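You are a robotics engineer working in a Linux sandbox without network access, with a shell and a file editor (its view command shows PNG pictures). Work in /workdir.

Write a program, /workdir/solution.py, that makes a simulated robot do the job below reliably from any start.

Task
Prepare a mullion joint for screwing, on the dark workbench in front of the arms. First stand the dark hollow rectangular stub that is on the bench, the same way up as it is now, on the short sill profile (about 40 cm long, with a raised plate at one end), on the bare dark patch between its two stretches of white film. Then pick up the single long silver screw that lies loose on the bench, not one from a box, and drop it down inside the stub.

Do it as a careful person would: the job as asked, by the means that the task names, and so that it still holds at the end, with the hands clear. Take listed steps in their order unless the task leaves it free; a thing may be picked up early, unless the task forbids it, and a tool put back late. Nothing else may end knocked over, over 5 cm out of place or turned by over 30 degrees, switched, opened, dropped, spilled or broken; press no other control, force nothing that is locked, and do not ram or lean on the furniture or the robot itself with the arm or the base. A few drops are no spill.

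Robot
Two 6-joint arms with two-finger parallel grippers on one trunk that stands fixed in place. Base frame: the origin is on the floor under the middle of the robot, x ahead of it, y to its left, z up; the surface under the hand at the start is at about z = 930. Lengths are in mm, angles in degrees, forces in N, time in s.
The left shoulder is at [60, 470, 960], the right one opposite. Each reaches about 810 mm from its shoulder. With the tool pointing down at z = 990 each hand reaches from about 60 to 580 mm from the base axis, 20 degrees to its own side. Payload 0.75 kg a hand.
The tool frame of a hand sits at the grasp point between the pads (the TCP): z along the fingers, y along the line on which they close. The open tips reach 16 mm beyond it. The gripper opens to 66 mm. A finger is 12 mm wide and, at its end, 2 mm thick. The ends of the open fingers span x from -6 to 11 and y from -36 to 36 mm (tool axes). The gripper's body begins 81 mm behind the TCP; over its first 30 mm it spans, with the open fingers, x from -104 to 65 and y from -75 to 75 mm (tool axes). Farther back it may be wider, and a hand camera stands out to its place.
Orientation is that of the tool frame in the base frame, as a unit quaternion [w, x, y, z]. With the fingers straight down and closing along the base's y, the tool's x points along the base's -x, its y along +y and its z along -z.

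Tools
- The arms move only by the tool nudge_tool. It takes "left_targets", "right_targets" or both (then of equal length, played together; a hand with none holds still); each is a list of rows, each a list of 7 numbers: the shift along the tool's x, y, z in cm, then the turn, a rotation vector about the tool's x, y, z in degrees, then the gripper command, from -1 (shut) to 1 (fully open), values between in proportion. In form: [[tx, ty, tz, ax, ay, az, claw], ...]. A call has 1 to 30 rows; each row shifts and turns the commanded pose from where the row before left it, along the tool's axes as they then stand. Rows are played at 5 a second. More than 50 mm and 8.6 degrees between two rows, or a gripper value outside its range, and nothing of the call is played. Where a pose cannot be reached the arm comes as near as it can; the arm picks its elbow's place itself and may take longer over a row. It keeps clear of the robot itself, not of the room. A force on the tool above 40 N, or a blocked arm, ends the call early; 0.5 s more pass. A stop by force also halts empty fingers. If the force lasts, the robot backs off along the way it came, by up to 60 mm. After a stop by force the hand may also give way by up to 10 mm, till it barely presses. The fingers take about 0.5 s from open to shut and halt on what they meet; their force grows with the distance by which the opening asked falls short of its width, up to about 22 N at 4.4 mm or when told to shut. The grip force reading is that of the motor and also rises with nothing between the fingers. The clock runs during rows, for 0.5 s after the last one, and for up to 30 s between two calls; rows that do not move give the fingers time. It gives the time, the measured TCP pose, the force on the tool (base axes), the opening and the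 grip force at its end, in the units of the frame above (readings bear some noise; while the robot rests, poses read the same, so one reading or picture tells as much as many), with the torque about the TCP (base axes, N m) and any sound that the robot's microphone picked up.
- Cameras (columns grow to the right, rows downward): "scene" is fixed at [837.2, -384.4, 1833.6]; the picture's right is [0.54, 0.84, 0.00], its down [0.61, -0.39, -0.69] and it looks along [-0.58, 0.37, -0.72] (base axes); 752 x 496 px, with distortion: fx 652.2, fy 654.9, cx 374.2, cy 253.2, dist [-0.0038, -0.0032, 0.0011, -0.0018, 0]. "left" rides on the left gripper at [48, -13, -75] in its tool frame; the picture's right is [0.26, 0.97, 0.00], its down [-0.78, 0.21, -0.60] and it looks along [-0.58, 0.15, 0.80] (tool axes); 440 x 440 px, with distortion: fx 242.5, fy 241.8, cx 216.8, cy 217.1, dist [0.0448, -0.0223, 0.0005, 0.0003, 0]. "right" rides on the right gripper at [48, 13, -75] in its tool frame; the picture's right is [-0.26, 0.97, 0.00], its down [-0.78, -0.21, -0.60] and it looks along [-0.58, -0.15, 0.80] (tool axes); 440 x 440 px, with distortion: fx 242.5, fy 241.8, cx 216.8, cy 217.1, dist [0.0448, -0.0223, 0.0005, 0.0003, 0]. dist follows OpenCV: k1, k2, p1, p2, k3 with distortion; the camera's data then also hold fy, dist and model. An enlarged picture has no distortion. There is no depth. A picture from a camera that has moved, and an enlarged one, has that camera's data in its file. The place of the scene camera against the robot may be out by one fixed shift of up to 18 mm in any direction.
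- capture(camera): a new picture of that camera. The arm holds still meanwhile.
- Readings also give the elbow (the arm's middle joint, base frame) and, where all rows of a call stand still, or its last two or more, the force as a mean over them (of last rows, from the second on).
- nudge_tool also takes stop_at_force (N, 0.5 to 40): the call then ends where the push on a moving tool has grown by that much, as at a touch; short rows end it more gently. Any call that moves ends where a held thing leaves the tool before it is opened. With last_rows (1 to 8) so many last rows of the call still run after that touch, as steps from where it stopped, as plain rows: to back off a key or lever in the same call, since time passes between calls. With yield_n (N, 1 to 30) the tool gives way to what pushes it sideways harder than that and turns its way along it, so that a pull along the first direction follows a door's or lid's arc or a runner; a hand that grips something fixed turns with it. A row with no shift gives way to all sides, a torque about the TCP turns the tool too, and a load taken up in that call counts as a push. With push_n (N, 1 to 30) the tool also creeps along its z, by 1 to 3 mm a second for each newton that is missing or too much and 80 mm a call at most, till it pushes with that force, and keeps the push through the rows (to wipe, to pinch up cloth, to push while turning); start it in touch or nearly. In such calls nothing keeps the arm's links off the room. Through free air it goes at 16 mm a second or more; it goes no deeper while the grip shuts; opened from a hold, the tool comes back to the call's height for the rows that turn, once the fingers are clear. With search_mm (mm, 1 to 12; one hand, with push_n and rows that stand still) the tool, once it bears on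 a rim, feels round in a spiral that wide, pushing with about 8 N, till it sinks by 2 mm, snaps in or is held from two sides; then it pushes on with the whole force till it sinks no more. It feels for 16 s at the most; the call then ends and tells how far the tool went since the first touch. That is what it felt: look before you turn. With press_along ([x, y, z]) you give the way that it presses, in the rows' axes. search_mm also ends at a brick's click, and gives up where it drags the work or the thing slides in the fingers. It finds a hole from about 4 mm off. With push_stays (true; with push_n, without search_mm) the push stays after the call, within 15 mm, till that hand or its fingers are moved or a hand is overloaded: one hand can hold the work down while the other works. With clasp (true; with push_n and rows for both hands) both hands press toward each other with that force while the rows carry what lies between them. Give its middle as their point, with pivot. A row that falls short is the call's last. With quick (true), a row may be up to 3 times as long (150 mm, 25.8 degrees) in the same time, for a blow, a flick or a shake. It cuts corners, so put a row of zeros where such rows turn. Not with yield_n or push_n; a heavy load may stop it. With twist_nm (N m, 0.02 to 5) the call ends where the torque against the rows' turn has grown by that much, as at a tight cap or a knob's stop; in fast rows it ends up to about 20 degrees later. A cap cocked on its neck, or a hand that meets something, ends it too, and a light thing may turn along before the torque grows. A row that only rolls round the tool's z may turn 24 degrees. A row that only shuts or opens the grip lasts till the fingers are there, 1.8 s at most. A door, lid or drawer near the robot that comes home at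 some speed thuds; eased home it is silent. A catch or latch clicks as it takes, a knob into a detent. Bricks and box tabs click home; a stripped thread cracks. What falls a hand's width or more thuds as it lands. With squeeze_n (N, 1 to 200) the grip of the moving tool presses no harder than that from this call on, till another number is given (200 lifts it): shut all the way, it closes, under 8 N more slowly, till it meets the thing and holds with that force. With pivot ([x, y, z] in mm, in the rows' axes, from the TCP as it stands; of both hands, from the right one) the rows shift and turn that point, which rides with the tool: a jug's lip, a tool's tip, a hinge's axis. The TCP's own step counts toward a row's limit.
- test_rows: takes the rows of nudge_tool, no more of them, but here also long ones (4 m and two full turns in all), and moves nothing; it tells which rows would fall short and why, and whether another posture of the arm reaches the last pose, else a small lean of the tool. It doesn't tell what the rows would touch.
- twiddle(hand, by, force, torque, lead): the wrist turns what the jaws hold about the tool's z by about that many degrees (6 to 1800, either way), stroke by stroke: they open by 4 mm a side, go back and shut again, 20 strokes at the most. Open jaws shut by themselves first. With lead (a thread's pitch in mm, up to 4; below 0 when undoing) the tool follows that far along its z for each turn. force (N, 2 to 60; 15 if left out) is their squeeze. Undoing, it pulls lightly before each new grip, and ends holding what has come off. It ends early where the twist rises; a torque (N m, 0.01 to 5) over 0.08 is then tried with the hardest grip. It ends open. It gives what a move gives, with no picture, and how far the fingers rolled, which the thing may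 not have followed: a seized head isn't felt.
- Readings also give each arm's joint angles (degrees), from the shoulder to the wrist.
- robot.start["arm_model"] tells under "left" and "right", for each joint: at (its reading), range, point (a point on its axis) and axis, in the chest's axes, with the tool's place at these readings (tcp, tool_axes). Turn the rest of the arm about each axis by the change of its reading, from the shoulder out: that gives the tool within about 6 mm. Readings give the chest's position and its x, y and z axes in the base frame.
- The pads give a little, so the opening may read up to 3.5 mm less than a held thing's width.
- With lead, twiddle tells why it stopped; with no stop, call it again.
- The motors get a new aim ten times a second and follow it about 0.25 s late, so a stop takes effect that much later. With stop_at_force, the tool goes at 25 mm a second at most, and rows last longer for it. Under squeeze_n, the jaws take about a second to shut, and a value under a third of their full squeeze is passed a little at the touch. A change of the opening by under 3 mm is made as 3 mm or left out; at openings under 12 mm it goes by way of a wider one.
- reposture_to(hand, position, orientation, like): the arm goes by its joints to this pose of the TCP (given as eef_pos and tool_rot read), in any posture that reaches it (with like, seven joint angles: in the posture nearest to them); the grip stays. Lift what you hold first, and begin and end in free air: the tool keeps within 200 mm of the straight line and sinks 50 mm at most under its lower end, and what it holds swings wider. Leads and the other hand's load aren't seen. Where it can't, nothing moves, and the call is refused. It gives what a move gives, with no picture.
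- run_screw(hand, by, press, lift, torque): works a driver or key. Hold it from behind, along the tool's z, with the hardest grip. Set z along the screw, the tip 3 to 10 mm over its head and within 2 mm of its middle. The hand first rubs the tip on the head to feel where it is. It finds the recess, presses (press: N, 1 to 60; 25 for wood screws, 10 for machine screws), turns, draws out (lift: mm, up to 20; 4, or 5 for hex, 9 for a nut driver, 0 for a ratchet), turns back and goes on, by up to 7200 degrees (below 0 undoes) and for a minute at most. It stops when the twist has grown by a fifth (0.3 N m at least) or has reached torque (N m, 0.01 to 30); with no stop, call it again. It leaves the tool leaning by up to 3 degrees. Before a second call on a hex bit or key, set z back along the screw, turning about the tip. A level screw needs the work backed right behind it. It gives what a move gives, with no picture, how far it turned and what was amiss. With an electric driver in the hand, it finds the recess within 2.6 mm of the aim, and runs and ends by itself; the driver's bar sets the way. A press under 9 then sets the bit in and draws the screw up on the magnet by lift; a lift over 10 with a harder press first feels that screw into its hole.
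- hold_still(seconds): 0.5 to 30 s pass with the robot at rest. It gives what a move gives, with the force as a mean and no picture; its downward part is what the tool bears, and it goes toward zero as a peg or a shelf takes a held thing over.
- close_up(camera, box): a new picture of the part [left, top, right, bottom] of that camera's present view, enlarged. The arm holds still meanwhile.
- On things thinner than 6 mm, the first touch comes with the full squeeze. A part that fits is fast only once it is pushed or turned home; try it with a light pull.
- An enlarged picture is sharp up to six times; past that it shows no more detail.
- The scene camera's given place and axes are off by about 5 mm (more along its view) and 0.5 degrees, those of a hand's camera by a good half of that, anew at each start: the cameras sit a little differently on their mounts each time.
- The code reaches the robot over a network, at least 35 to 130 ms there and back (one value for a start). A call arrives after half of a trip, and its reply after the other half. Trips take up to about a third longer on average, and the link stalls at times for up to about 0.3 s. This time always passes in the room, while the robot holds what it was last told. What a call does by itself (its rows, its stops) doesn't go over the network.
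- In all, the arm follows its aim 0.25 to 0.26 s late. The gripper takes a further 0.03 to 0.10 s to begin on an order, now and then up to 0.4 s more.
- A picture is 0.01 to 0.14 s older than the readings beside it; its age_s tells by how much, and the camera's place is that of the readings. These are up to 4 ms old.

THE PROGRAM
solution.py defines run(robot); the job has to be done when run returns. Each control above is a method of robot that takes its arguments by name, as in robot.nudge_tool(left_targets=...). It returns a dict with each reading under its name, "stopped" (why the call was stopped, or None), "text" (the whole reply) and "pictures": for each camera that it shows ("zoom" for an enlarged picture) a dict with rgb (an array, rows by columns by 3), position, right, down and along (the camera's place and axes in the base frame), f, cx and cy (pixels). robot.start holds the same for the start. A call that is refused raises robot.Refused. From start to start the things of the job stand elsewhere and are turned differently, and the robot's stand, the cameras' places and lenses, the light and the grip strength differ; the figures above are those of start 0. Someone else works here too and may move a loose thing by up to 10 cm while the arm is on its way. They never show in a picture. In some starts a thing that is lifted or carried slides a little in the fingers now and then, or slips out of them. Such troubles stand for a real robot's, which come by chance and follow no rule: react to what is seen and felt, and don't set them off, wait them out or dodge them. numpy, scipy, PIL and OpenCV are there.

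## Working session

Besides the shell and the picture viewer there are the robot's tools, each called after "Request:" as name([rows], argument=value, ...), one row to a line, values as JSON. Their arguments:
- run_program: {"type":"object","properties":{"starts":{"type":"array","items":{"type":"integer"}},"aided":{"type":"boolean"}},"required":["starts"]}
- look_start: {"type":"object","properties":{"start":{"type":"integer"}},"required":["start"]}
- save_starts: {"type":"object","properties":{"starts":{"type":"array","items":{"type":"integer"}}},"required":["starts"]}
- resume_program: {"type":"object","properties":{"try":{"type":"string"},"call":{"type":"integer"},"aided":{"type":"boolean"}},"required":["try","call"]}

Start 0 reads:
time_s: 0.0
left_eef_pos: [277.4, 313.9, 1167.7]
left_tool_rot: [-0.003, 0.001, 1.0, 0.003]
left_ft_force: [-0.1, 0.8, 0.8]
left_moment: [-0.02, 0.01, -0.04]
left_opening: 65.9
left_finger_force: 0.0
left_joint angles: [35.7, -13.6, 0.0, 83.8, -0.1, 110.4, 35.6]
left_elbow: [50.2, 477.2, 1265.9]
right_eef_pos: [300.4, -470.1, 1158.2]
right_tool_rot: [-0.004, -0.002, 1.0, -0.001]
right_ft_force: [-0.7, 0.1, -0.6]
right_moment: [0.0, 0.03, -0.02]
right_opening: 65.9
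right_finger_force: 0.1
right_joint angles: [0.1, -19.2, 0.0, 90.8, -0.1, 108.9, -0.2]
right_elbow: [17.0, -469.9, 1263.0]
chest position: [-0.1, -0.2, 959.9]
chest axes: [[1.0, 0.0, 0.0], [0.0, 1.0, 0.0], [0.0, 0.0, 1.0]]
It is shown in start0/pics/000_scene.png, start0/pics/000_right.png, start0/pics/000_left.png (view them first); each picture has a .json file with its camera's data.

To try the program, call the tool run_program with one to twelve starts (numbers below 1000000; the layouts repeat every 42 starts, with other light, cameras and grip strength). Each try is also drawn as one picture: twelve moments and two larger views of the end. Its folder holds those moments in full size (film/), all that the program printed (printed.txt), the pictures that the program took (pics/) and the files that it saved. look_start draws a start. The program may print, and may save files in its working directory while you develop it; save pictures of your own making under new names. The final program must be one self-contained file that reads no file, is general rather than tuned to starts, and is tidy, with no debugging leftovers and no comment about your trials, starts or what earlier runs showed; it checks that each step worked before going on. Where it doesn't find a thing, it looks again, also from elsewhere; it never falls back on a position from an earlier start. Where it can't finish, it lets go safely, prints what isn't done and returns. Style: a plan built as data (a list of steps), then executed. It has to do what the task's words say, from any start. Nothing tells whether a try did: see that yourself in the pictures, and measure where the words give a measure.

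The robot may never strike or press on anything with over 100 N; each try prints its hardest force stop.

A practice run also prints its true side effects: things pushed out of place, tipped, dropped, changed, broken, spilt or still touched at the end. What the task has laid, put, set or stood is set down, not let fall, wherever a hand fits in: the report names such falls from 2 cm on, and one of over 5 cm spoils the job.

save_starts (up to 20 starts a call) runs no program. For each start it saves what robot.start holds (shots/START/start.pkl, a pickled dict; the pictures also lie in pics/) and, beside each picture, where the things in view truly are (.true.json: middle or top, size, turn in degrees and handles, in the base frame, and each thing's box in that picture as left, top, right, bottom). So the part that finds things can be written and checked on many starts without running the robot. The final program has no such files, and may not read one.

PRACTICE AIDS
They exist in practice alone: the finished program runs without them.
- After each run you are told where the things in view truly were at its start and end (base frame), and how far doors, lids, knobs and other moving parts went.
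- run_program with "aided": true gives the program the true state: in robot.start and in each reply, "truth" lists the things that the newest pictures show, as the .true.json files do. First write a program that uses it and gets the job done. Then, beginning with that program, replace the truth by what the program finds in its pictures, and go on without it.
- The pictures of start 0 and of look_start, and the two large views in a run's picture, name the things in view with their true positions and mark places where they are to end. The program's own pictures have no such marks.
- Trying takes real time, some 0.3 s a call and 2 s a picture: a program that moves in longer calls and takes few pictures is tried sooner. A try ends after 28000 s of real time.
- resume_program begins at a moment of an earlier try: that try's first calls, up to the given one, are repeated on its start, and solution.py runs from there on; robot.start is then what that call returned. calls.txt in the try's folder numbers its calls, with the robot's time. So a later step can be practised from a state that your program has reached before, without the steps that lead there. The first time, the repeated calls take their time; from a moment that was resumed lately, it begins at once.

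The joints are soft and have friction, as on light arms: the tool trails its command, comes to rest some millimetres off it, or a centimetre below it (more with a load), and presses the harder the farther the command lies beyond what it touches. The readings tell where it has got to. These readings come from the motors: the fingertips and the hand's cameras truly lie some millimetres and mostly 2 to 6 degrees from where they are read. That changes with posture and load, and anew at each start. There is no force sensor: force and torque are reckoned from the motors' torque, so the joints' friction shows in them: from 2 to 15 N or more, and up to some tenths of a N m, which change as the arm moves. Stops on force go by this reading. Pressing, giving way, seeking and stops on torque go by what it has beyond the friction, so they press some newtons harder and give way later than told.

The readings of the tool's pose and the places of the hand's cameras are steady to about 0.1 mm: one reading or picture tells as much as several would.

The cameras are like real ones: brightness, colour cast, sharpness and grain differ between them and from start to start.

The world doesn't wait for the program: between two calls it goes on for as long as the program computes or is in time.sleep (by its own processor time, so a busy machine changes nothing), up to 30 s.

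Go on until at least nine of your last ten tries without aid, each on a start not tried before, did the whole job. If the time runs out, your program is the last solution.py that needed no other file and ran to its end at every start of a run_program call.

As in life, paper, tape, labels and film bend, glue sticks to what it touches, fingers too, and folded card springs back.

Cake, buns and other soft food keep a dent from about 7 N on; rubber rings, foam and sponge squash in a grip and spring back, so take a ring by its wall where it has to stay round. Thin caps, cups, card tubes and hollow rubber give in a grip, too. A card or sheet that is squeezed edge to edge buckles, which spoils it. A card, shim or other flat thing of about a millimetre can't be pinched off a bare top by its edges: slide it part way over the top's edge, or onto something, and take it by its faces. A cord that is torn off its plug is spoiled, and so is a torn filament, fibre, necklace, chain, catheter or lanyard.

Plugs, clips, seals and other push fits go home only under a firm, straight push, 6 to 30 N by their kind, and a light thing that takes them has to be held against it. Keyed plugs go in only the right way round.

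```bash
cd /workdir; ls -laR . | head -50; cat start0/pics/*.json; nproc; free -g; python3 --version
```

```text
.:
total 16
drwxr-xr-x  4 agent agent 4096 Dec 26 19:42 .
drwxr-xr-x 22 root  root  4096 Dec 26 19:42 ..
drwxr-xr-x  2 agent agent 4096 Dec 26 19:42 pics
drwxr-xr-x  3 agent agent 4096 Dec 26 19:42 start0

./pics:
total 8
drwxr-xr-x 2 agent agent 4096 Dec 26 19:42 .
drwxr-xr-x 4 agent agent 4096 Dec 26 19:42 ..

./start0:
total 12
drwxr-xr-x 3 agent agent 4096 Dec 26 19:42 .
drwxr-xr-x 4 agent agent 4096 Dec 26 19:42 ..
drwxr-xr-x 2 agent agent 4096 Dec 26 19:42 pics

./start0/pics:
total 1036
drwxr-xr-x 2 agent agent   4096 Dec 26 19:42 .
drwxr-xr-x 3 agent agent   4096 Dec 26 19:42 ..
-rw-r--r-- 1 agent agent    273 Jan  1  1970 000_left.json
-rw-r--r-- 1 agent agent 300617 Jan  1  1970 000_left.png
-rw-r--r-- 1 agent agent    277 Jan  1  1970 000_right.json
-rw-r--r-- 1 agent agent 253096 Jan  1  1970 000_right.png
-rw-r--r-- 1 agent agent    276 Jan  1  1970 000_scene.json
-rw-r--r-- 1 agent agent 482742 Jan  1  1970 000_scene.png
{"position": [230.8, 300.9, 1241.3], "right": [-0.2535, 0.9673, 0.0073], "down": [0.7806, 0.2001, 0.5923], "along": [0.5714, 0.1559, -0.8058], "f": 242.5, "cx": 216.8, "cy": 217.1, "fy": 241.8, "dist": [0.0448, -0.0223, 0.0005, 0.0003, 0], "model": "radial", "age_s": 0.05}{"position": [252.8, -457.0, 1233.5], "right": [0.2541, 0.9672, -0.0042], "down": [0.7812, -0.2027, 0.5904], "along": [0.5702, -0.1533, -0.8071], "f": 242.5, "cx": 216.8, "cy": 217.1, "fy": 241.8, "dist": [0.0448, -0.0223, 0.0005, 0.0003, 0], "model": "radial", "age_s": 0.046}{"position": [837.2, -384.4, 1833.6], "right": [0.5376, 0.8432, 0.0], "down": [0.6099, -0.3889, -0.6905], "along": [-0.5822, 0.3712, -0.7234], "f": 652.2, "cx": 374.2, "cy": 253.2, "fy": 654.9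, "dist": [-0.0038, -0.0032, 0.0011, -0.0018, 0], "model": "radial", "age_s": 0.019}2
               total        used        free      shared  buff/cache   available
Mem:               3           0           3           0           0           3
Swap:              0           0           0
Python 3.13.15
```

View /workdir/start0/pics/000_scene.png

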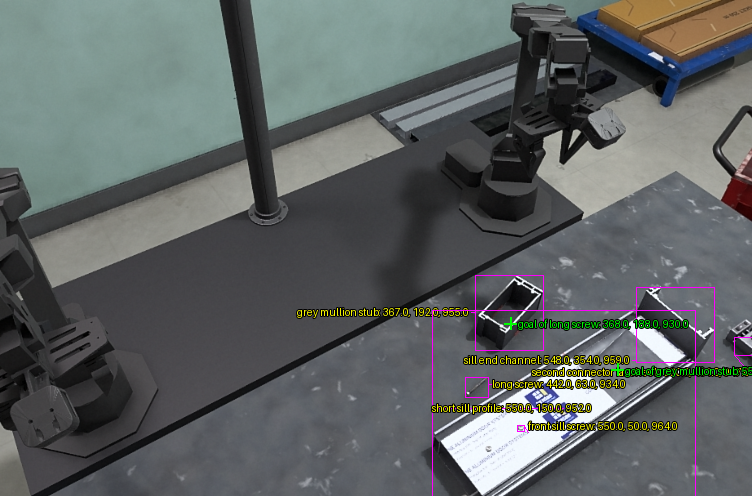

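View /workdir/start0/pics/000_right.png

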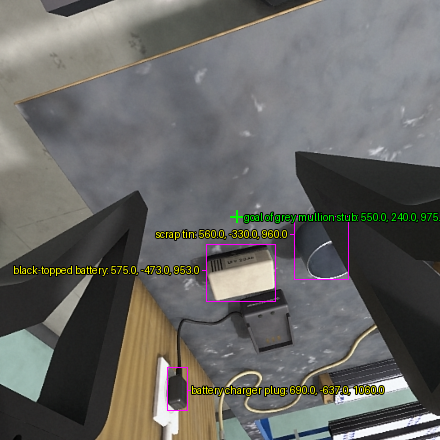

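View /workdir/start0/pics/000_left.png

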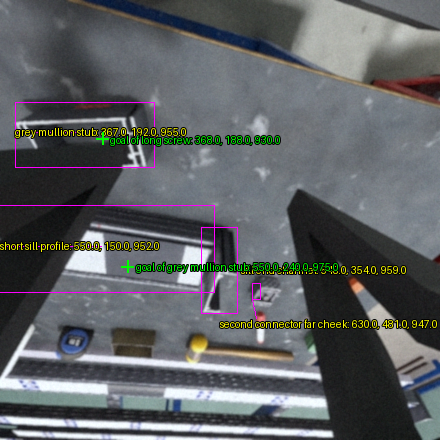

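Request:
save_starts(starts=[0,1,2,3,4,5,6,7,8,9,10,11,12,13,14,15,16,17,18,19])

```text
shots/0: start.pkl, pics/000_scene.true.json, pics/000_right.true.json, pics/000_left.true.json
shots/1: start.pkl, pics/000_scene.true.json, pics/000_right.true.json, pics/000_left.true.json
shots/2: start.pkl, pics/000_scene.true.json, pics/000_right.true.json, pics/000_left.true.json
shots/3: start.pkl, pics/000_scene.true.json, pics/000_right.true.json, pics/000_left.true.json
shots/4: start.pkl, pics/000_scene.true.json, pics/000_right.true.json, pics/000_left.true.json
shots/5: start.pkl, pics/000_scene.true.json, pics/000_right.true.json, pics/000_left.true.json
shots/6: start.pkl, pics/000_scene.true.json, pics/000_right.true.json, pics/000_left.true.json
shots/7: start.pkl, pics/000_scene.true.json, pics/000_right.true.json, pics/000_left.true.json
shots/8: start.pkl, pics/000_scene.true.json, pics/000_right.true.json, pics/000_left.true.json
shots/9: start.pkl, pics/000_scene.true.json, pics/000_right.true.json, pics/000_left.true.json
shots/10: start.pkl, pics/000_scene.true.json, pics/000_right.true.json, pics/000_left.true.json
shots/11: start.pkl, pics/000_scene.true.json, pics/000_right.true.json, pics/000_left.true.json
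shots/12: start.pkl, pics/000_scene.true.json, pics/000_right.true.json, pics/000_left.true.json
shots/13: start.pkl, pics/000_scene.true.json, pics/000_right.true.json, pics/000_left.true.json
shots/14: start.pkl, pics/000_scene.true.json, pics/000_right.true.json, pics/000_left.true.json
shots/15: start.pkl, pics/000_scene.true.json, pics/000_right.true.json, pics/000_left.true.json
shots/16: start.pkl, pics/000_scene.true.json, pics/000_right.true.json, pics/000_left.true.json
shots/17: start.pkl, pics/000_scene.true.json, pics/000_right.true.json, pics/000_left.true.json
shots/18: start.pkl, pics/000_scene.true.json, pics/000_right.true.json, pics/000_left.true.json
shots/19: start.pkl, pics/000_scene.true.json, pics/000_right.true.json, pics/000_left.true.json
```

```bash
cd /workdir; ls; ls -R shots | head -40; pip list 2>/dev/null
```

```text
pics
shots
start0
shots:
0
1
10
11
12
13
14
15
16
17
18
19
2
3
4
5
6
7
8
9

shots/0:
pics
start.pkl

shots/0/pics:
000_left.json
000_left.png
000_left.true.json
000_right.json
000_right.png
000_right.true.json
000_scene.json
000_scene.png
000_scene.true.json

shots/1:
pics
start.pkl
```

Request:
save_starts(starts=[20,21,22,23,24,25,26,27,28,29,30,31,32,33,34,35,36,37,38,39])

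```text
shots/20: start.pkl, pics/000_scene.true.json, pics/000_right.true.json, pics/000_left.true.json
shots/21: start.pkl, pics/000_scene.true.json, pics/000_right.true.json, pics/000_left.true.json
shots/22: start.pkl, pics/000_scene.true.json, pics/000_right.true.json, pics/000_left.true.json
shots/23: start.pkl, pics/000_scene.true.json, pics/000_right.true.json, pics/000_left.true.json
shots/24: start.pkl, pics/000_scene.true.json, pics/000_right.true.json, pics/000_left.true.json
shots/25: start.pkl, pics/000_scene.true.json, pics/000_right.true.json, pics/000_left.true.json
shots/26: start.pkl, pics/000_scene.true.json, pics/000_right.true.json, pics/000_left.true.json
shots/27: start.pkl, pics/000_scene.true.json, pics/000_right.true.json, pics/000_left.true.json
shots/28: start.pkl, pics/000_scene.true.json, pics/000_right.true.json, pics/000_left.true.json
shots/29: start.pkl, pics/000_scene.true.json, pics/000_right.true.json, pics/000_left.true.json
shots/30: start.pkl, pics/000_scene.true.json, pics/000_right.true.json, pics/000_left.true.json
shots/31: start.pkl, pics/000_scene.true.json, pics/000_right.true.json, pics/000_left.true.json
shots/32: start.pkl, pics/000_scene.true.json, pics/000_right.true.json, pics/000_left.true.json
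shots/33: start.pkl, pics/000_scene.true.json, pics/000_right.true.json, pics/000_left.true.json
shots/34: start.pkl, pics/000_scene.true.json, pics/000_right.true.json, pics/000_left.true.json
shots/35: start.pkl, pics/000_scene.true.json, pics/000_right.true.json, pics/000_left.true.json
shots/36: start.pkl, pics/000_scene.true.json, pics/000_right.true.json, pics/000_left.true.json
shots/37: start.pkl, pics/000_scene.true.json, pics/000_right.true.json, pics/000_left.true.json
shots/38: start.pkl, pics/000_scene.true.json, pics/000_right.true.json, pics/000_left.true.json
shots/39: start.pkl, pics/000_scene.true.json, pics/000_right.true.json, pics/000_left.true.json
```

Request:
save_starts(starts=[40,41,42,43,44,45,46,47,48,49,50,51,52,53,54,55,56,57,58,59])

```text
shots/40: start.pkl, pics/000_scene.true.json, pics/000_right.true.json, pics/000_left.true.json
shots/41: start.pkl, pics/000_scene.true.json, pics/000_right.true.json, pics/000_left.true.json
shots/42: start.pkl, pics/000_scene.true.json, pics/000_right.true.json, pics/000_left.true.json
shots/43: start.pkl, pics/000_scene.true.json, pics/000_right.true.json, pics/000_left.true.json
shots/44: start.pkl, pics/000_scene.true.json, pics/000_right.true.json, pics/000_left.true.json
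shots/45: start.pkl, pics/000_scene.true.json, pics/000_right.true.json, pics/000_left.true.json
shots/46: start.pkl, pics/000_scene.true.json, pics/000_right.true.json, pics/000_left.true.json
shots/47: start.pkl, pics/000_scene.true.json, pics/000_right.true.json, pics/000_left.true.json
shots/48: start.pkl, pics/000_scene.true.json, pics/000_right.true.json, pics/000_left.true.json
shots/49: start.pkl, pics/000_scene.true.json, pics/000_right.true.json, pics/000_left.true.json
shots/50: start.pkl, pics/000_scene.true.json, pics/000_right.true.json, pics/000_left.true.json
shots/51: start.pkl, pics/000_scene.true.json, pics/000_right.true.json, pics/000_left.true.json
shots/52: start.pkl, pics/000_scene.true.json, pics/000_right.true.json, pics/000_left.true.json
shots/53: start.pkl, pics/000_scene.true.json, pics/000_right.true.json, pics/000_left.true.json
shots/54: start.pkl, pics/000_scene.true.json, pics/000_right.true.json, pics/000_left.true.json
shots/55: start.pkl, pics/000_scene.true.json, pics/000_right.true.json, pics/000_left.true.json
shots/56: start.pkl, pics/000_scene.true.json, pics/000_right.true.json, pics/000_left.true.json
shots/57: start.pkl, pics/000_scene.true.json, pics/000_right.true.json, pics/000_left.true.json
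shots/58: start.pkl, pics/000_scene.true.json, pics/000_right.true.json, pics/000_left.true.json
shots/59: start.pkl, pics/000_scene.true.json, pics/000_right.true.json, pics/000_left.true.json
```

```bash
cd /workdir; cat shots/0/pics/*.true.json; echo; python3 -c "
import pickle,pprint
d=pickle.load(open('shots/0/start.pkl','rb'))
for k,v in d.items():
    if k=='pictures':
        for c,p in v.items(): print(c,{a:(b if a!='rgb' else b.shape) for a,b in p.items()})
    else: print(k,':',v)
import numpy, scipy, cv2, PIL
print(numpy.__version__, scipy.__version__, cv2.__version__, PIL.__version__)
"
```

```text
{"time_s": 0.0, "things": [{"name": "grey mullion stub", "centre": [367.0, 192.0, 955.0], "size": [116.0, 54.0, 50.0], "yaw": 106.0, "tilt": 0, "foot_top_z": [930.0, 980.0], "box": [15, 102, 154, 167]}, {"name": "sill profile top", "top": [550.0, 240.0, 975.0], "size": [120.0, 140.0], "yaw": 180.0}, {"name": "long screw", "centre": [442.0, 63.0, 934.0], "size": [54.0, 8.0, 9.0], "yaw": -80.0, "tilt": 0, "foot_top_z": [930.0, 939.0]}, {"name": "grey mullion stub bore", "top": [368.0, 188.0, 930.0], "size": [94.0, 48.0], "yaw": 106.0}, {"name": "black-topped battery", "centre": [575.0, -473.0, 953.0], "size": [107.0, 70.0, 46.0], "yaw": -95.0, "tilt": 0, "foot_top_z": [930.0, 976.0]}, {"name": "sill end channel", "centre": [548.0, 354.0, 959.0], "moves": "slides", "axis": [0.0, 1.0, 0.0], "now": 9.0, "shut_open": [0.0, 20.0], "box": [201, 227, 237, 313]}, {"name": "scrap tin", "centre": [560.0, -330.0, 960.0], "size": [86.0, 84.0, 60.0], "yaw": -180.0, "tilt": 0, "foot_top_z": [930.0, 990.0]}, {"name": "short sill profile", "centre": [550.0, 150.0, 952.0], "size": [126.0, 420.0, 45.0], "yaw": 180.0, "tilt": 0, "foot_top_z": [930.0, 975.0], "box": [-11, 205, 214, 292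]}, {"name": "front sill screw", "centre": [550.0, 50.0, 964.0], "size": [9.0, 9.0, 28.0], "yaw": 180.0, "tilt": 0, "foot_top_z": [950.0, 979.0]}, {"name": "battery charger plug", "centre": [690.0, -637.0, 1060.0], "size": [36.0, 40.0, 43.0], "yaw": -180.0, "tilt": 90, "foot_top_z": [1040.0, 1080.0]}, {"name": "second connector far cheek", "centre": [630.0, 481.0, 947.0], "moves": "slides", "axis": [0.0, 1.0, 0.0], "now": 3.2, "shut_open": [0.0, 3.0], "box": [252, 283, 260, 299]}]}{"time_s": 0.0, "things": [{"name": "grey mullion stub", "centre": [367.0, 192.0, 955.0], "size": [116.0, 54.0, 50.0], "yaw": 106.0, "tilt": 0, "foot_top_z": [930.0, 980.0]}, {"name": "sill profile top", "top": [550.0, 240.0, 975.0], "size": [120.0, 140.0], "yaw": 180.0}, {"name": "long screw", "centre": [442.0, 63.0, 934.0], "size": [54.0, 8.0, 9.0], "yaw": -80.0, "tilt": 0, "foot_top_z": [930.0, 939.0]}, {"name": "grey mullion stub bore", "top": [368.0, 188.0, 930.0], "size": [94.0, 48.0], "yaw": 106.0}, {"name": "black-topped battery", "centre": [575.0, -473.0, 953.0], "size": [107.0, 70.0, 46.0], "yaw": -95.0, "tilt": 0, "foot_top_z": [930.0, 976.0], "box": [206, 244, 275, 301]}, {"name": "sill end channel", "centre": [548.0, 354.0, 959.0], "moves": "slides", "axis": [0.0, 1.0, 0.0], "now": 9.0, "shut_open": [0.0, 20.0]}, {"name": "scrap tin", "centre": [560.0, -330.0, 960.0], "size": [86.0, 84.0, 60.0], "yaw": -180.0, "tilt": 0, "foot_top_z": [930.0, 990.0], "box": [294, 216, 348, 279]}, {"name": "short sill profile", "centre": [550.0, 150.0, 952.0], "size": [126.0, 420.0, 45.0], "yaw": 180.0, "tilt": 0, "foot_top_z": [930.0, 975.0]}, {"name": "front sill screw", "centre": [550.0, 50.0, 964.0], "size": [9.0, 9.0, 28.0], "yaw": 180.0, "tilt": 0, "foot_top_z": [950.0, 979.0]}, {"name": "battery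 charger plug", "centre": [690.0, -637.0, 1060.0], "size": [36.0, 40.0, 43.0], "yaw": -180.0, "tilt": 90, "foot_top_z": [1040.0, 1080.0], "box": [167, 367, 187, 410]}, {"name": "second connector far cheek", "centre": [630.0, 481.0, 947.0], "moves": "slides", "axis": [0.0, 1.0, 0.0], "now": 3.2, "shut_open": [0.0, 3.0]}]}{"time_s": 0.0, "things": [{"name": "grey mullion stub", "centre": [367.0, 192.0, 955.0], "size": [116.0, 54.0, 50.0], "yaw": 106.0, "tilt": 0, "foot_top_z": [930.0, 980.0], "box": [475, 275, 543, 350]}, {"name": "sill profile top", "top": [550.0, 240.0, 975.0], "size": [120.0, 140.0], "yaw": 180.0}, {"name": "long screw", "centre": [442.0, 63.0, 934.0], "size": [54.0, 8.0, 9.0], "yaw": -80.0, "tilt": 0, "foot_top_z": [930.0, 939.0], "box": [465, 377, 488, 397]}, {"name": "grey mullion stub bore", "top": [368.0, 188.0, 930.0], "size": [94.0, 48.0], "yaw": 106.0}, {"name": "black-topped battery", "centre": [575.0, -473.0, 953.0], "size": [107.0, 70.0, 46.0], "yaw": -95.0, "tilt": 0, "foot_top_z": [930.0, 976.0]}, {"name": "sill end channel", "centre": [548.0, 354.0, 959.0], "moves": "slides", "axis": [0.0, 1.0, 0.0], "now": 9.0, "shut_open": [0.0, 20.0], "box": [636, 287, 714, 362]}, {"name": "scrap tin", "centre": [560.0, -330.0, 960.0], "size": [86.0, 84.0, 60.0], "yaw": -180.0, "tilt": 0, "foot_top_z": [930.0, 990.0]}, {"name": "short sill profile", "centre": [550.0, 150.0, 952.0], "size": [126.0, 420.0, 45.0], "yaw": 180.0, "tilt": 0, "foot_top_z": [930.0, 975.0], "box": [432, 310, 695, 508]}, {"name": "front sill screw", "centre": [550.0, 50.0, 964.0], "size": [9.0, 9.0, 28.0], "yaw": 180.0, "tilt": 0, "foot_top_z": [950.0, 979.0], "box": [517, 425, 524, 431]}, {"name": "battery charger plug", "centre": [690.0, -637.0, 1060.0], "size": [36.0, 40.0, 43.0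], "yaw": -180.0, "tilt": 90, "foot_top_z": [1040.0, 1080.0]}, {"name": "second connector far cheek", "centre": [630.0, 481.0, 947.0], "moves": "slides", "axis": [0.0, 1.0, 0.0], "now": 3.2, "shut_open": [0.0, 3.0], "box": [734, 337, 755, 355]}]}
stopped : None
text : time_s: 0.0
left_eef_pos: [277.4, 313.9, 1167.7]
left_tool_rot: [-0.003, 0.001, 1.0, 0.003]
left_ft_force: [-0.1, 0.8, 0.8]
left_moment: [-0.02, 0.01, -0.04]
left_opening: 65.9
left_finger_force: 0.0
left_joint angles: [35.7, -13.6, 0.0, 83.8, -0.1, 110.4, 35.6]
left_elbow: [50.2, 477.2, 1265.9]
right_eef_pos: [300.4, -470.1, 1158.2]
right_tool_rot: [-0.004, -0.002, 1.0, -0.001]
right_ft_force: [-0.7, 0.1, -0.6]
right_moment: [0.0, 0.03, -0.02]
right_opening: 65.9
right_finger_force: 0.1
right_joint angles: [0.1, -19.2, 0.0, 90.8, -0.1, 108.9, -0.2]
right_elbow: [17.0, -469.9, 1263.0]
chest position: [-0.1, -0.2, 959.9]
chest axes: [[1.0, 0.0, 0.0], [0.0, 1.0, 0.0], [0.0, 0.0, 1.0]]
time_s : 0.0
left_eef_pos : [277.4, 313.9, 1167.7]
left_tool_rot : [-0.003, 0.001, 1.0, 0.003]
left_ft_force : [-0.1, 0.8, 0.8]
left_moment : [-0.02, 0.01, -0.04]
left_opening : 65.9
left_finger_force : 0.0
left_joint angles : [35.7, -13.6, 0.0, 83.8, -0.1, 110.4, 35.6]
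left_elbow : [50.2, 477.2, 1265.9]
right_eef_pos : [300.4, -470.1, 1158.2]
right_tool_rot : [-0.004, -0.002, 1.0, -0.001]
right_ft_force : [-0.7, 0.1, -0.6]
right_moment : [0.0, 0.03, -0.02]
right_opening : 65.9
right_finger_force : 0.1
right_joint angles : [0.1, -19.2, 0.0, 90.8, -0.1, 108.9, -0.2]
right_elbow : [17.0, -469.9, 1263.0]
chest position : [-0.1, -0.2, 959.9]
chest axes : [[1.0, 0.0, 0.0], [0.0, 1.0, 0.0], [0.0, 0.0, 1.0]]
scene {'position': array([ 837.2, -384.4, 1833.6]), 'right': array([0.5376, 0.8432, 0.    ]), 'down': array([ 0.6099, -0.3889, -0.6905]), 'along': array([-0.5822,  0.3712, -0.7234]), 'f': 652.2, 'cx': 374.2, 'cy': 253.2, 'fy': 654.9, 'dist': array([-0.0038, -0.0032,  0.0011, -0.0018,  0.    ]), 'model': 'radial', 'age_s': 0.019, 'rgb': (496, 752, 3)}
right {'position': array([ 252.8, -457. , 1233.5]), 'right': array([ 0.2541,  0.9672, -0.0042]), 'down': array([ 0.7812, -0.2027,  0.5904]), 'along': array([ 0.5702, -0.1533, -0.8071]), 'f': 242.5, 'cx': 216.8, 'cy': 217.1, 'fy': 241.8, 'dist': array([ 0.0448, -0.0223,  0.0005,  0.0003,  0.    ]), 'model': 'radial', 'age_s': 0.046, 'rgb': (440, 440, 3)}
left {'position': array([ 230.8,  300.9, 1241.3]), 'right': array([-0.2535,  0.9673,  0.0073]), 'down': array([0.7806, 0.2001, 0.5923]), 'along': array([ 0.5714,  0.1559, -0.8058]), 'f': 242.5, 'cx': 216.8, 'cy': 217.1, 'fy': 241.8, 'dist': array([ 0.0448, -0.0223,  0.0005,  0.0003,  0.    ]), 'model': 'radial', 'age_s': 0.05, 'rgb': (440, 440, 3)}
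arm_model : {'left': {'at': [35.73, -13.62, 0.0, 83.76, -0.06, 110.38, 35.59], 'range': [[-175.0, 175.0], [-104.0, 70.0], [0.0, 0.0], [2.0, 178.0], [-175.0, 175.0], [-105.0, 126.0], [-175.0, 175.0]], 'point': [[60.0, 470.0, -48.0], [60.0, 470.0, 0.0], [60.0, 470.0, 0.0], [49.7, 477.4, 305.6], [202.3, 367.6, 373.5], [278.7, 312.7, 407.5], [278.0, 313.3, 302.7]], 'axis': [[0.0, 0.0, -1.0], [0.584, 0.8117, 0.0], [0.0, 0.0, 0.0], [0.584, 0.8117, 0.0], [-0.7635, 0.5493, -0.3397], [0.5837, 0.8119, 0.001], [0.0068, -0.0061, 1.0]], 'slides': [False, False, False, False, False, False, False], 'tcp': [277.4, 313.9, 207.7], 'tool_axes': [[-1.0, 0.0013, 0.006], [0.0014, 1.0, 0.0061], [-0.006, 0.0061, -1.0]]}, 'right': {'at': [0.08, -19.24, 0.0, 90.78, -0.1, 108.92, -0.16], 'range': [[-175.0, 175.0], [-104.0, 70.0], [0.0, 0.0], [2.0, 178.0], [-175.0, 175.0], [-105.0, 126.0], [-175.0, 175.0]], 'point': [[60.0, -470.0, -48.1], [60.0, -470.0, 0.0], [60.0, -470.0, 0.0], [17.4, -470.1, 302.9], [207.1, -469.8, 366.2], [302.0, -469.6, 397.8], [301.1, -469.8, 293.1]], 'axis': [[0.0, 0.0, 1.0], [-0.0015, 1.0, 0.0], [0.0, 0.0, 0.0], [-0.0015, 1.0, 0.0], [0.9486, 0.0014, 0.3165], [-0.0009, 1.0, -0.0016], [-0.0082, -0.0016, -1.0]], 'slides': [False, False, False, False, False, False, False], 'tcp': [300.4, -470.0, 198.1], 'tool_axes': [[-1.0, -0.0029, 0.0075], [-0.0029, 1.0, -0.0016], [-0.0074, -0.0016, -1.0]]}}
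2.3.5 1.16.1 4.12.0 12.3.0
```

```bash
cd /workdir; cat > tab.py <<'E'
import json,pickle,numpy as np
for s in range(60):
    t=json.load(open(f'shots/{s}/pics/000_scene.true.json'))['things']
    d=pickle.load(open(f'shots/{s}/start.pkl','rb'))
    g={x['name']:x for x in t}
    def f(n):
        x=g[n]; return f"{x.get('centre',x.get('top'))} y{x['yaw']}"
    print(s,'stub',f('grey mullion stub'),'| screw',f('long screw'),'| sill',f('short sill profile'),'| top',f('sill profile top'),'| L',d['left_eef_pos'],d['chest position'],np.round(d['pictures']['scene']['position']))
    if s==0: names=set(g)
    if set(g)!=names: print('   ',set(g)^names)
E
python3 tab.py | sed 's/\.0//g'
```

```text
0 stub [367, 192, 955] y106 | screw [442, 63, 934] y-80 | sill [550, 150, 952] y180 | top [550, 240, 975] y180 | L [277.4, 313.9, 1167.7] [-0.1, -0.2, 959.9] [ 837. -384. 1834.]
1 stub [392, 305, 955] y10 | screw [414, 65, 934] y79 | sill [550, 150, 952] y180 | top [550, 240, 975] y180 | L [296.4, 373.7, 1168.4] [-0, 0.1, 960] [1274.   28. 1960.]
    {'grey air screwdriver direction switch', 'second connector near cheek', 'mullion connector', 'second connector screw', 'aluminium scrap', 'front sill screw'}
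2 stub [306, 92, 955] y-41 | screw [394, -137, 934] y20 | sill [550, -50, 952] y180 | top [550, 40, 975] y180 | L [262.2, 124.7, 1166.5] [0, 0, 959.9] [ 658. -587. 1479.]
    {'second connector far cheek', 'black-topped battery', 'battery charger plug', 'grey air screwdriver spindle', 'scrap tin'}
3 stub [406, 83, 955] y70 | screw [490, 0, 934] y25 | sill [600, 100, 952] y180 | top [600, 190, 975] y180 | L [255.6, 138.9, 1167.4] [-0.1, 0.2, 960.2] [ 480. -789. 1692.]
    {'grey air screwdriver direction switch', 'second connector far cheek', 'aluminium scrap', 'battery charger plug', 'rear sill screw'}
4 stub [352, -36, 955] y-42 | screw [432, -136, 934] y-57 | sill [550, -50, 952] y180 | top [550, 40, 975] y180 | L [269.1, 109.1, 1165.7] [0.1, 0.1, 960.2] [ 841.   34. 1694.]
    {'grey air screwdriver direction switch', 'black-topped battery', 'second connector screw', 'battery charger plug', 'grey air screwdriver spindle', 'scrap tin', 'rear sill screw', 'grey air screwdriver trigger', 'grey air screwdriver'}
5 stub [398, 214, 955] y-130 | screw [446, 49, 934] y-24 | sill [550, 150, 952] y180 | top [550, 240, 975] y180 | L [309.2, 281.8, 1167.1] [0.1, 0.1, 960.1] [  86. -740. 1658.]
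    {'second connector screw', 'aluminium scrap', 'front sill screw'}
6 stub [409, 99, 955] y-29 | screw [413, -20, 934] y82 | sill [550, 100, 952] y180 | top [550, 190, 975] y180 | L [289.1, 205.9, 1167.5] [-0, -0.1, 960] [1014. -156. 1738.]
    {'grey air screwdriver direction switch', 'second connector far cheek', 'aluminium scrap', 'battery charger plug', 'rear sill screw'}
7 stub [288, 188, 955] y-72 | screw [408, -62, 934] y-4 | sill [550, 50, 952] y180 | top [550, 140, 975] y180 | L [298.5, 293.5, 1167.6] [-0.1, -0.2, 959.9] [ 116. -658. 1736.]
    {'grey air screwdriver direction switch', 'second connector near cheek', 'mullion connector', 'second connector screw', 'aluminium scrap', 'front sill screw', 'battery charger plug'}
8 stub [309, 185, 955] y16 | screw [439, 89, 934] y116 | sill [550, 200, 952] y180 | top [550, 290, 975] y180 | L [294.6, 297.5, 1167.7] [-0, -0, 960.2] [ 868.   99. 1888.]
    {'second connector far cheek', 'aluminium scrap', 'rear sill screw'}
9 stub [310, 32, 955] y174 | screw [404, -132, 934] y-40 | sill [550, -50, 952] y180 | top [550, 40, 975] y180 | L [263.5, 121.5, 1166.4] [0.1, -0, 960.1] [ 872. -391. 1514.]
    {'second connector far cheek', 'black-topped battery', 'battery charger plug', 'grey air screwdriver spindle', 'scrap tin', 'rear sill screw'}Traceback (most recent call last):
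  File "/workdir/tab.py", line 8, in <module>
    print(s,'stub',f('grey mullion stub'),'| screw',f('long screw'),'| sill',f('short sill profile'),'| top',f('sill profile top'),'| L',d['left_eef_pos'],d['chest position'],np.round(d['pictures']['scene']['position']))
                                                                             ~^^^^^^^^^^^^^^^^^^^^^^
  File "/workdir/tab.py", line 7, in f
    x=g[n]; return f"{x.get('centre',x.get('top'))} y{x['yaw']}"
      ~^^^
KeyError: 'short sill profile'
```

```bash
cd /workdir; cat > mont.py <<'E'
import pickle,numpy as np,cv2,sys
cam=sys.argv[1]; ss=[int(x) for x in sys.argv[3:]]
ims=[]
for s in ss:
    d=pickle.load(open(f'shots/{s}/start.pkl','rb'))
    im=d['pictures'][cam]['rgb'][...,::-1].copy()
    cv2.putText(im,str(s),(5,25),0,0.8,(0,255,255),2)
    ims.append(im)
n=2 if cam=='scene' else 4
while len(ims)%n: ims.append(ims[0]*0)
cv2.imwrite(sys.argv[2],np.vstack([np.hstack(ims[i:i+n]) for i in range(0,len(ims),n)]))
E
mkdir -p v; python3 mont.py scene v/m1.png 0 1 2 3 4 5; python3 mont.py left v/m2.png 0 1 2 3 4 5 6 7 8 9 10 11
```

```text
(no output)
```

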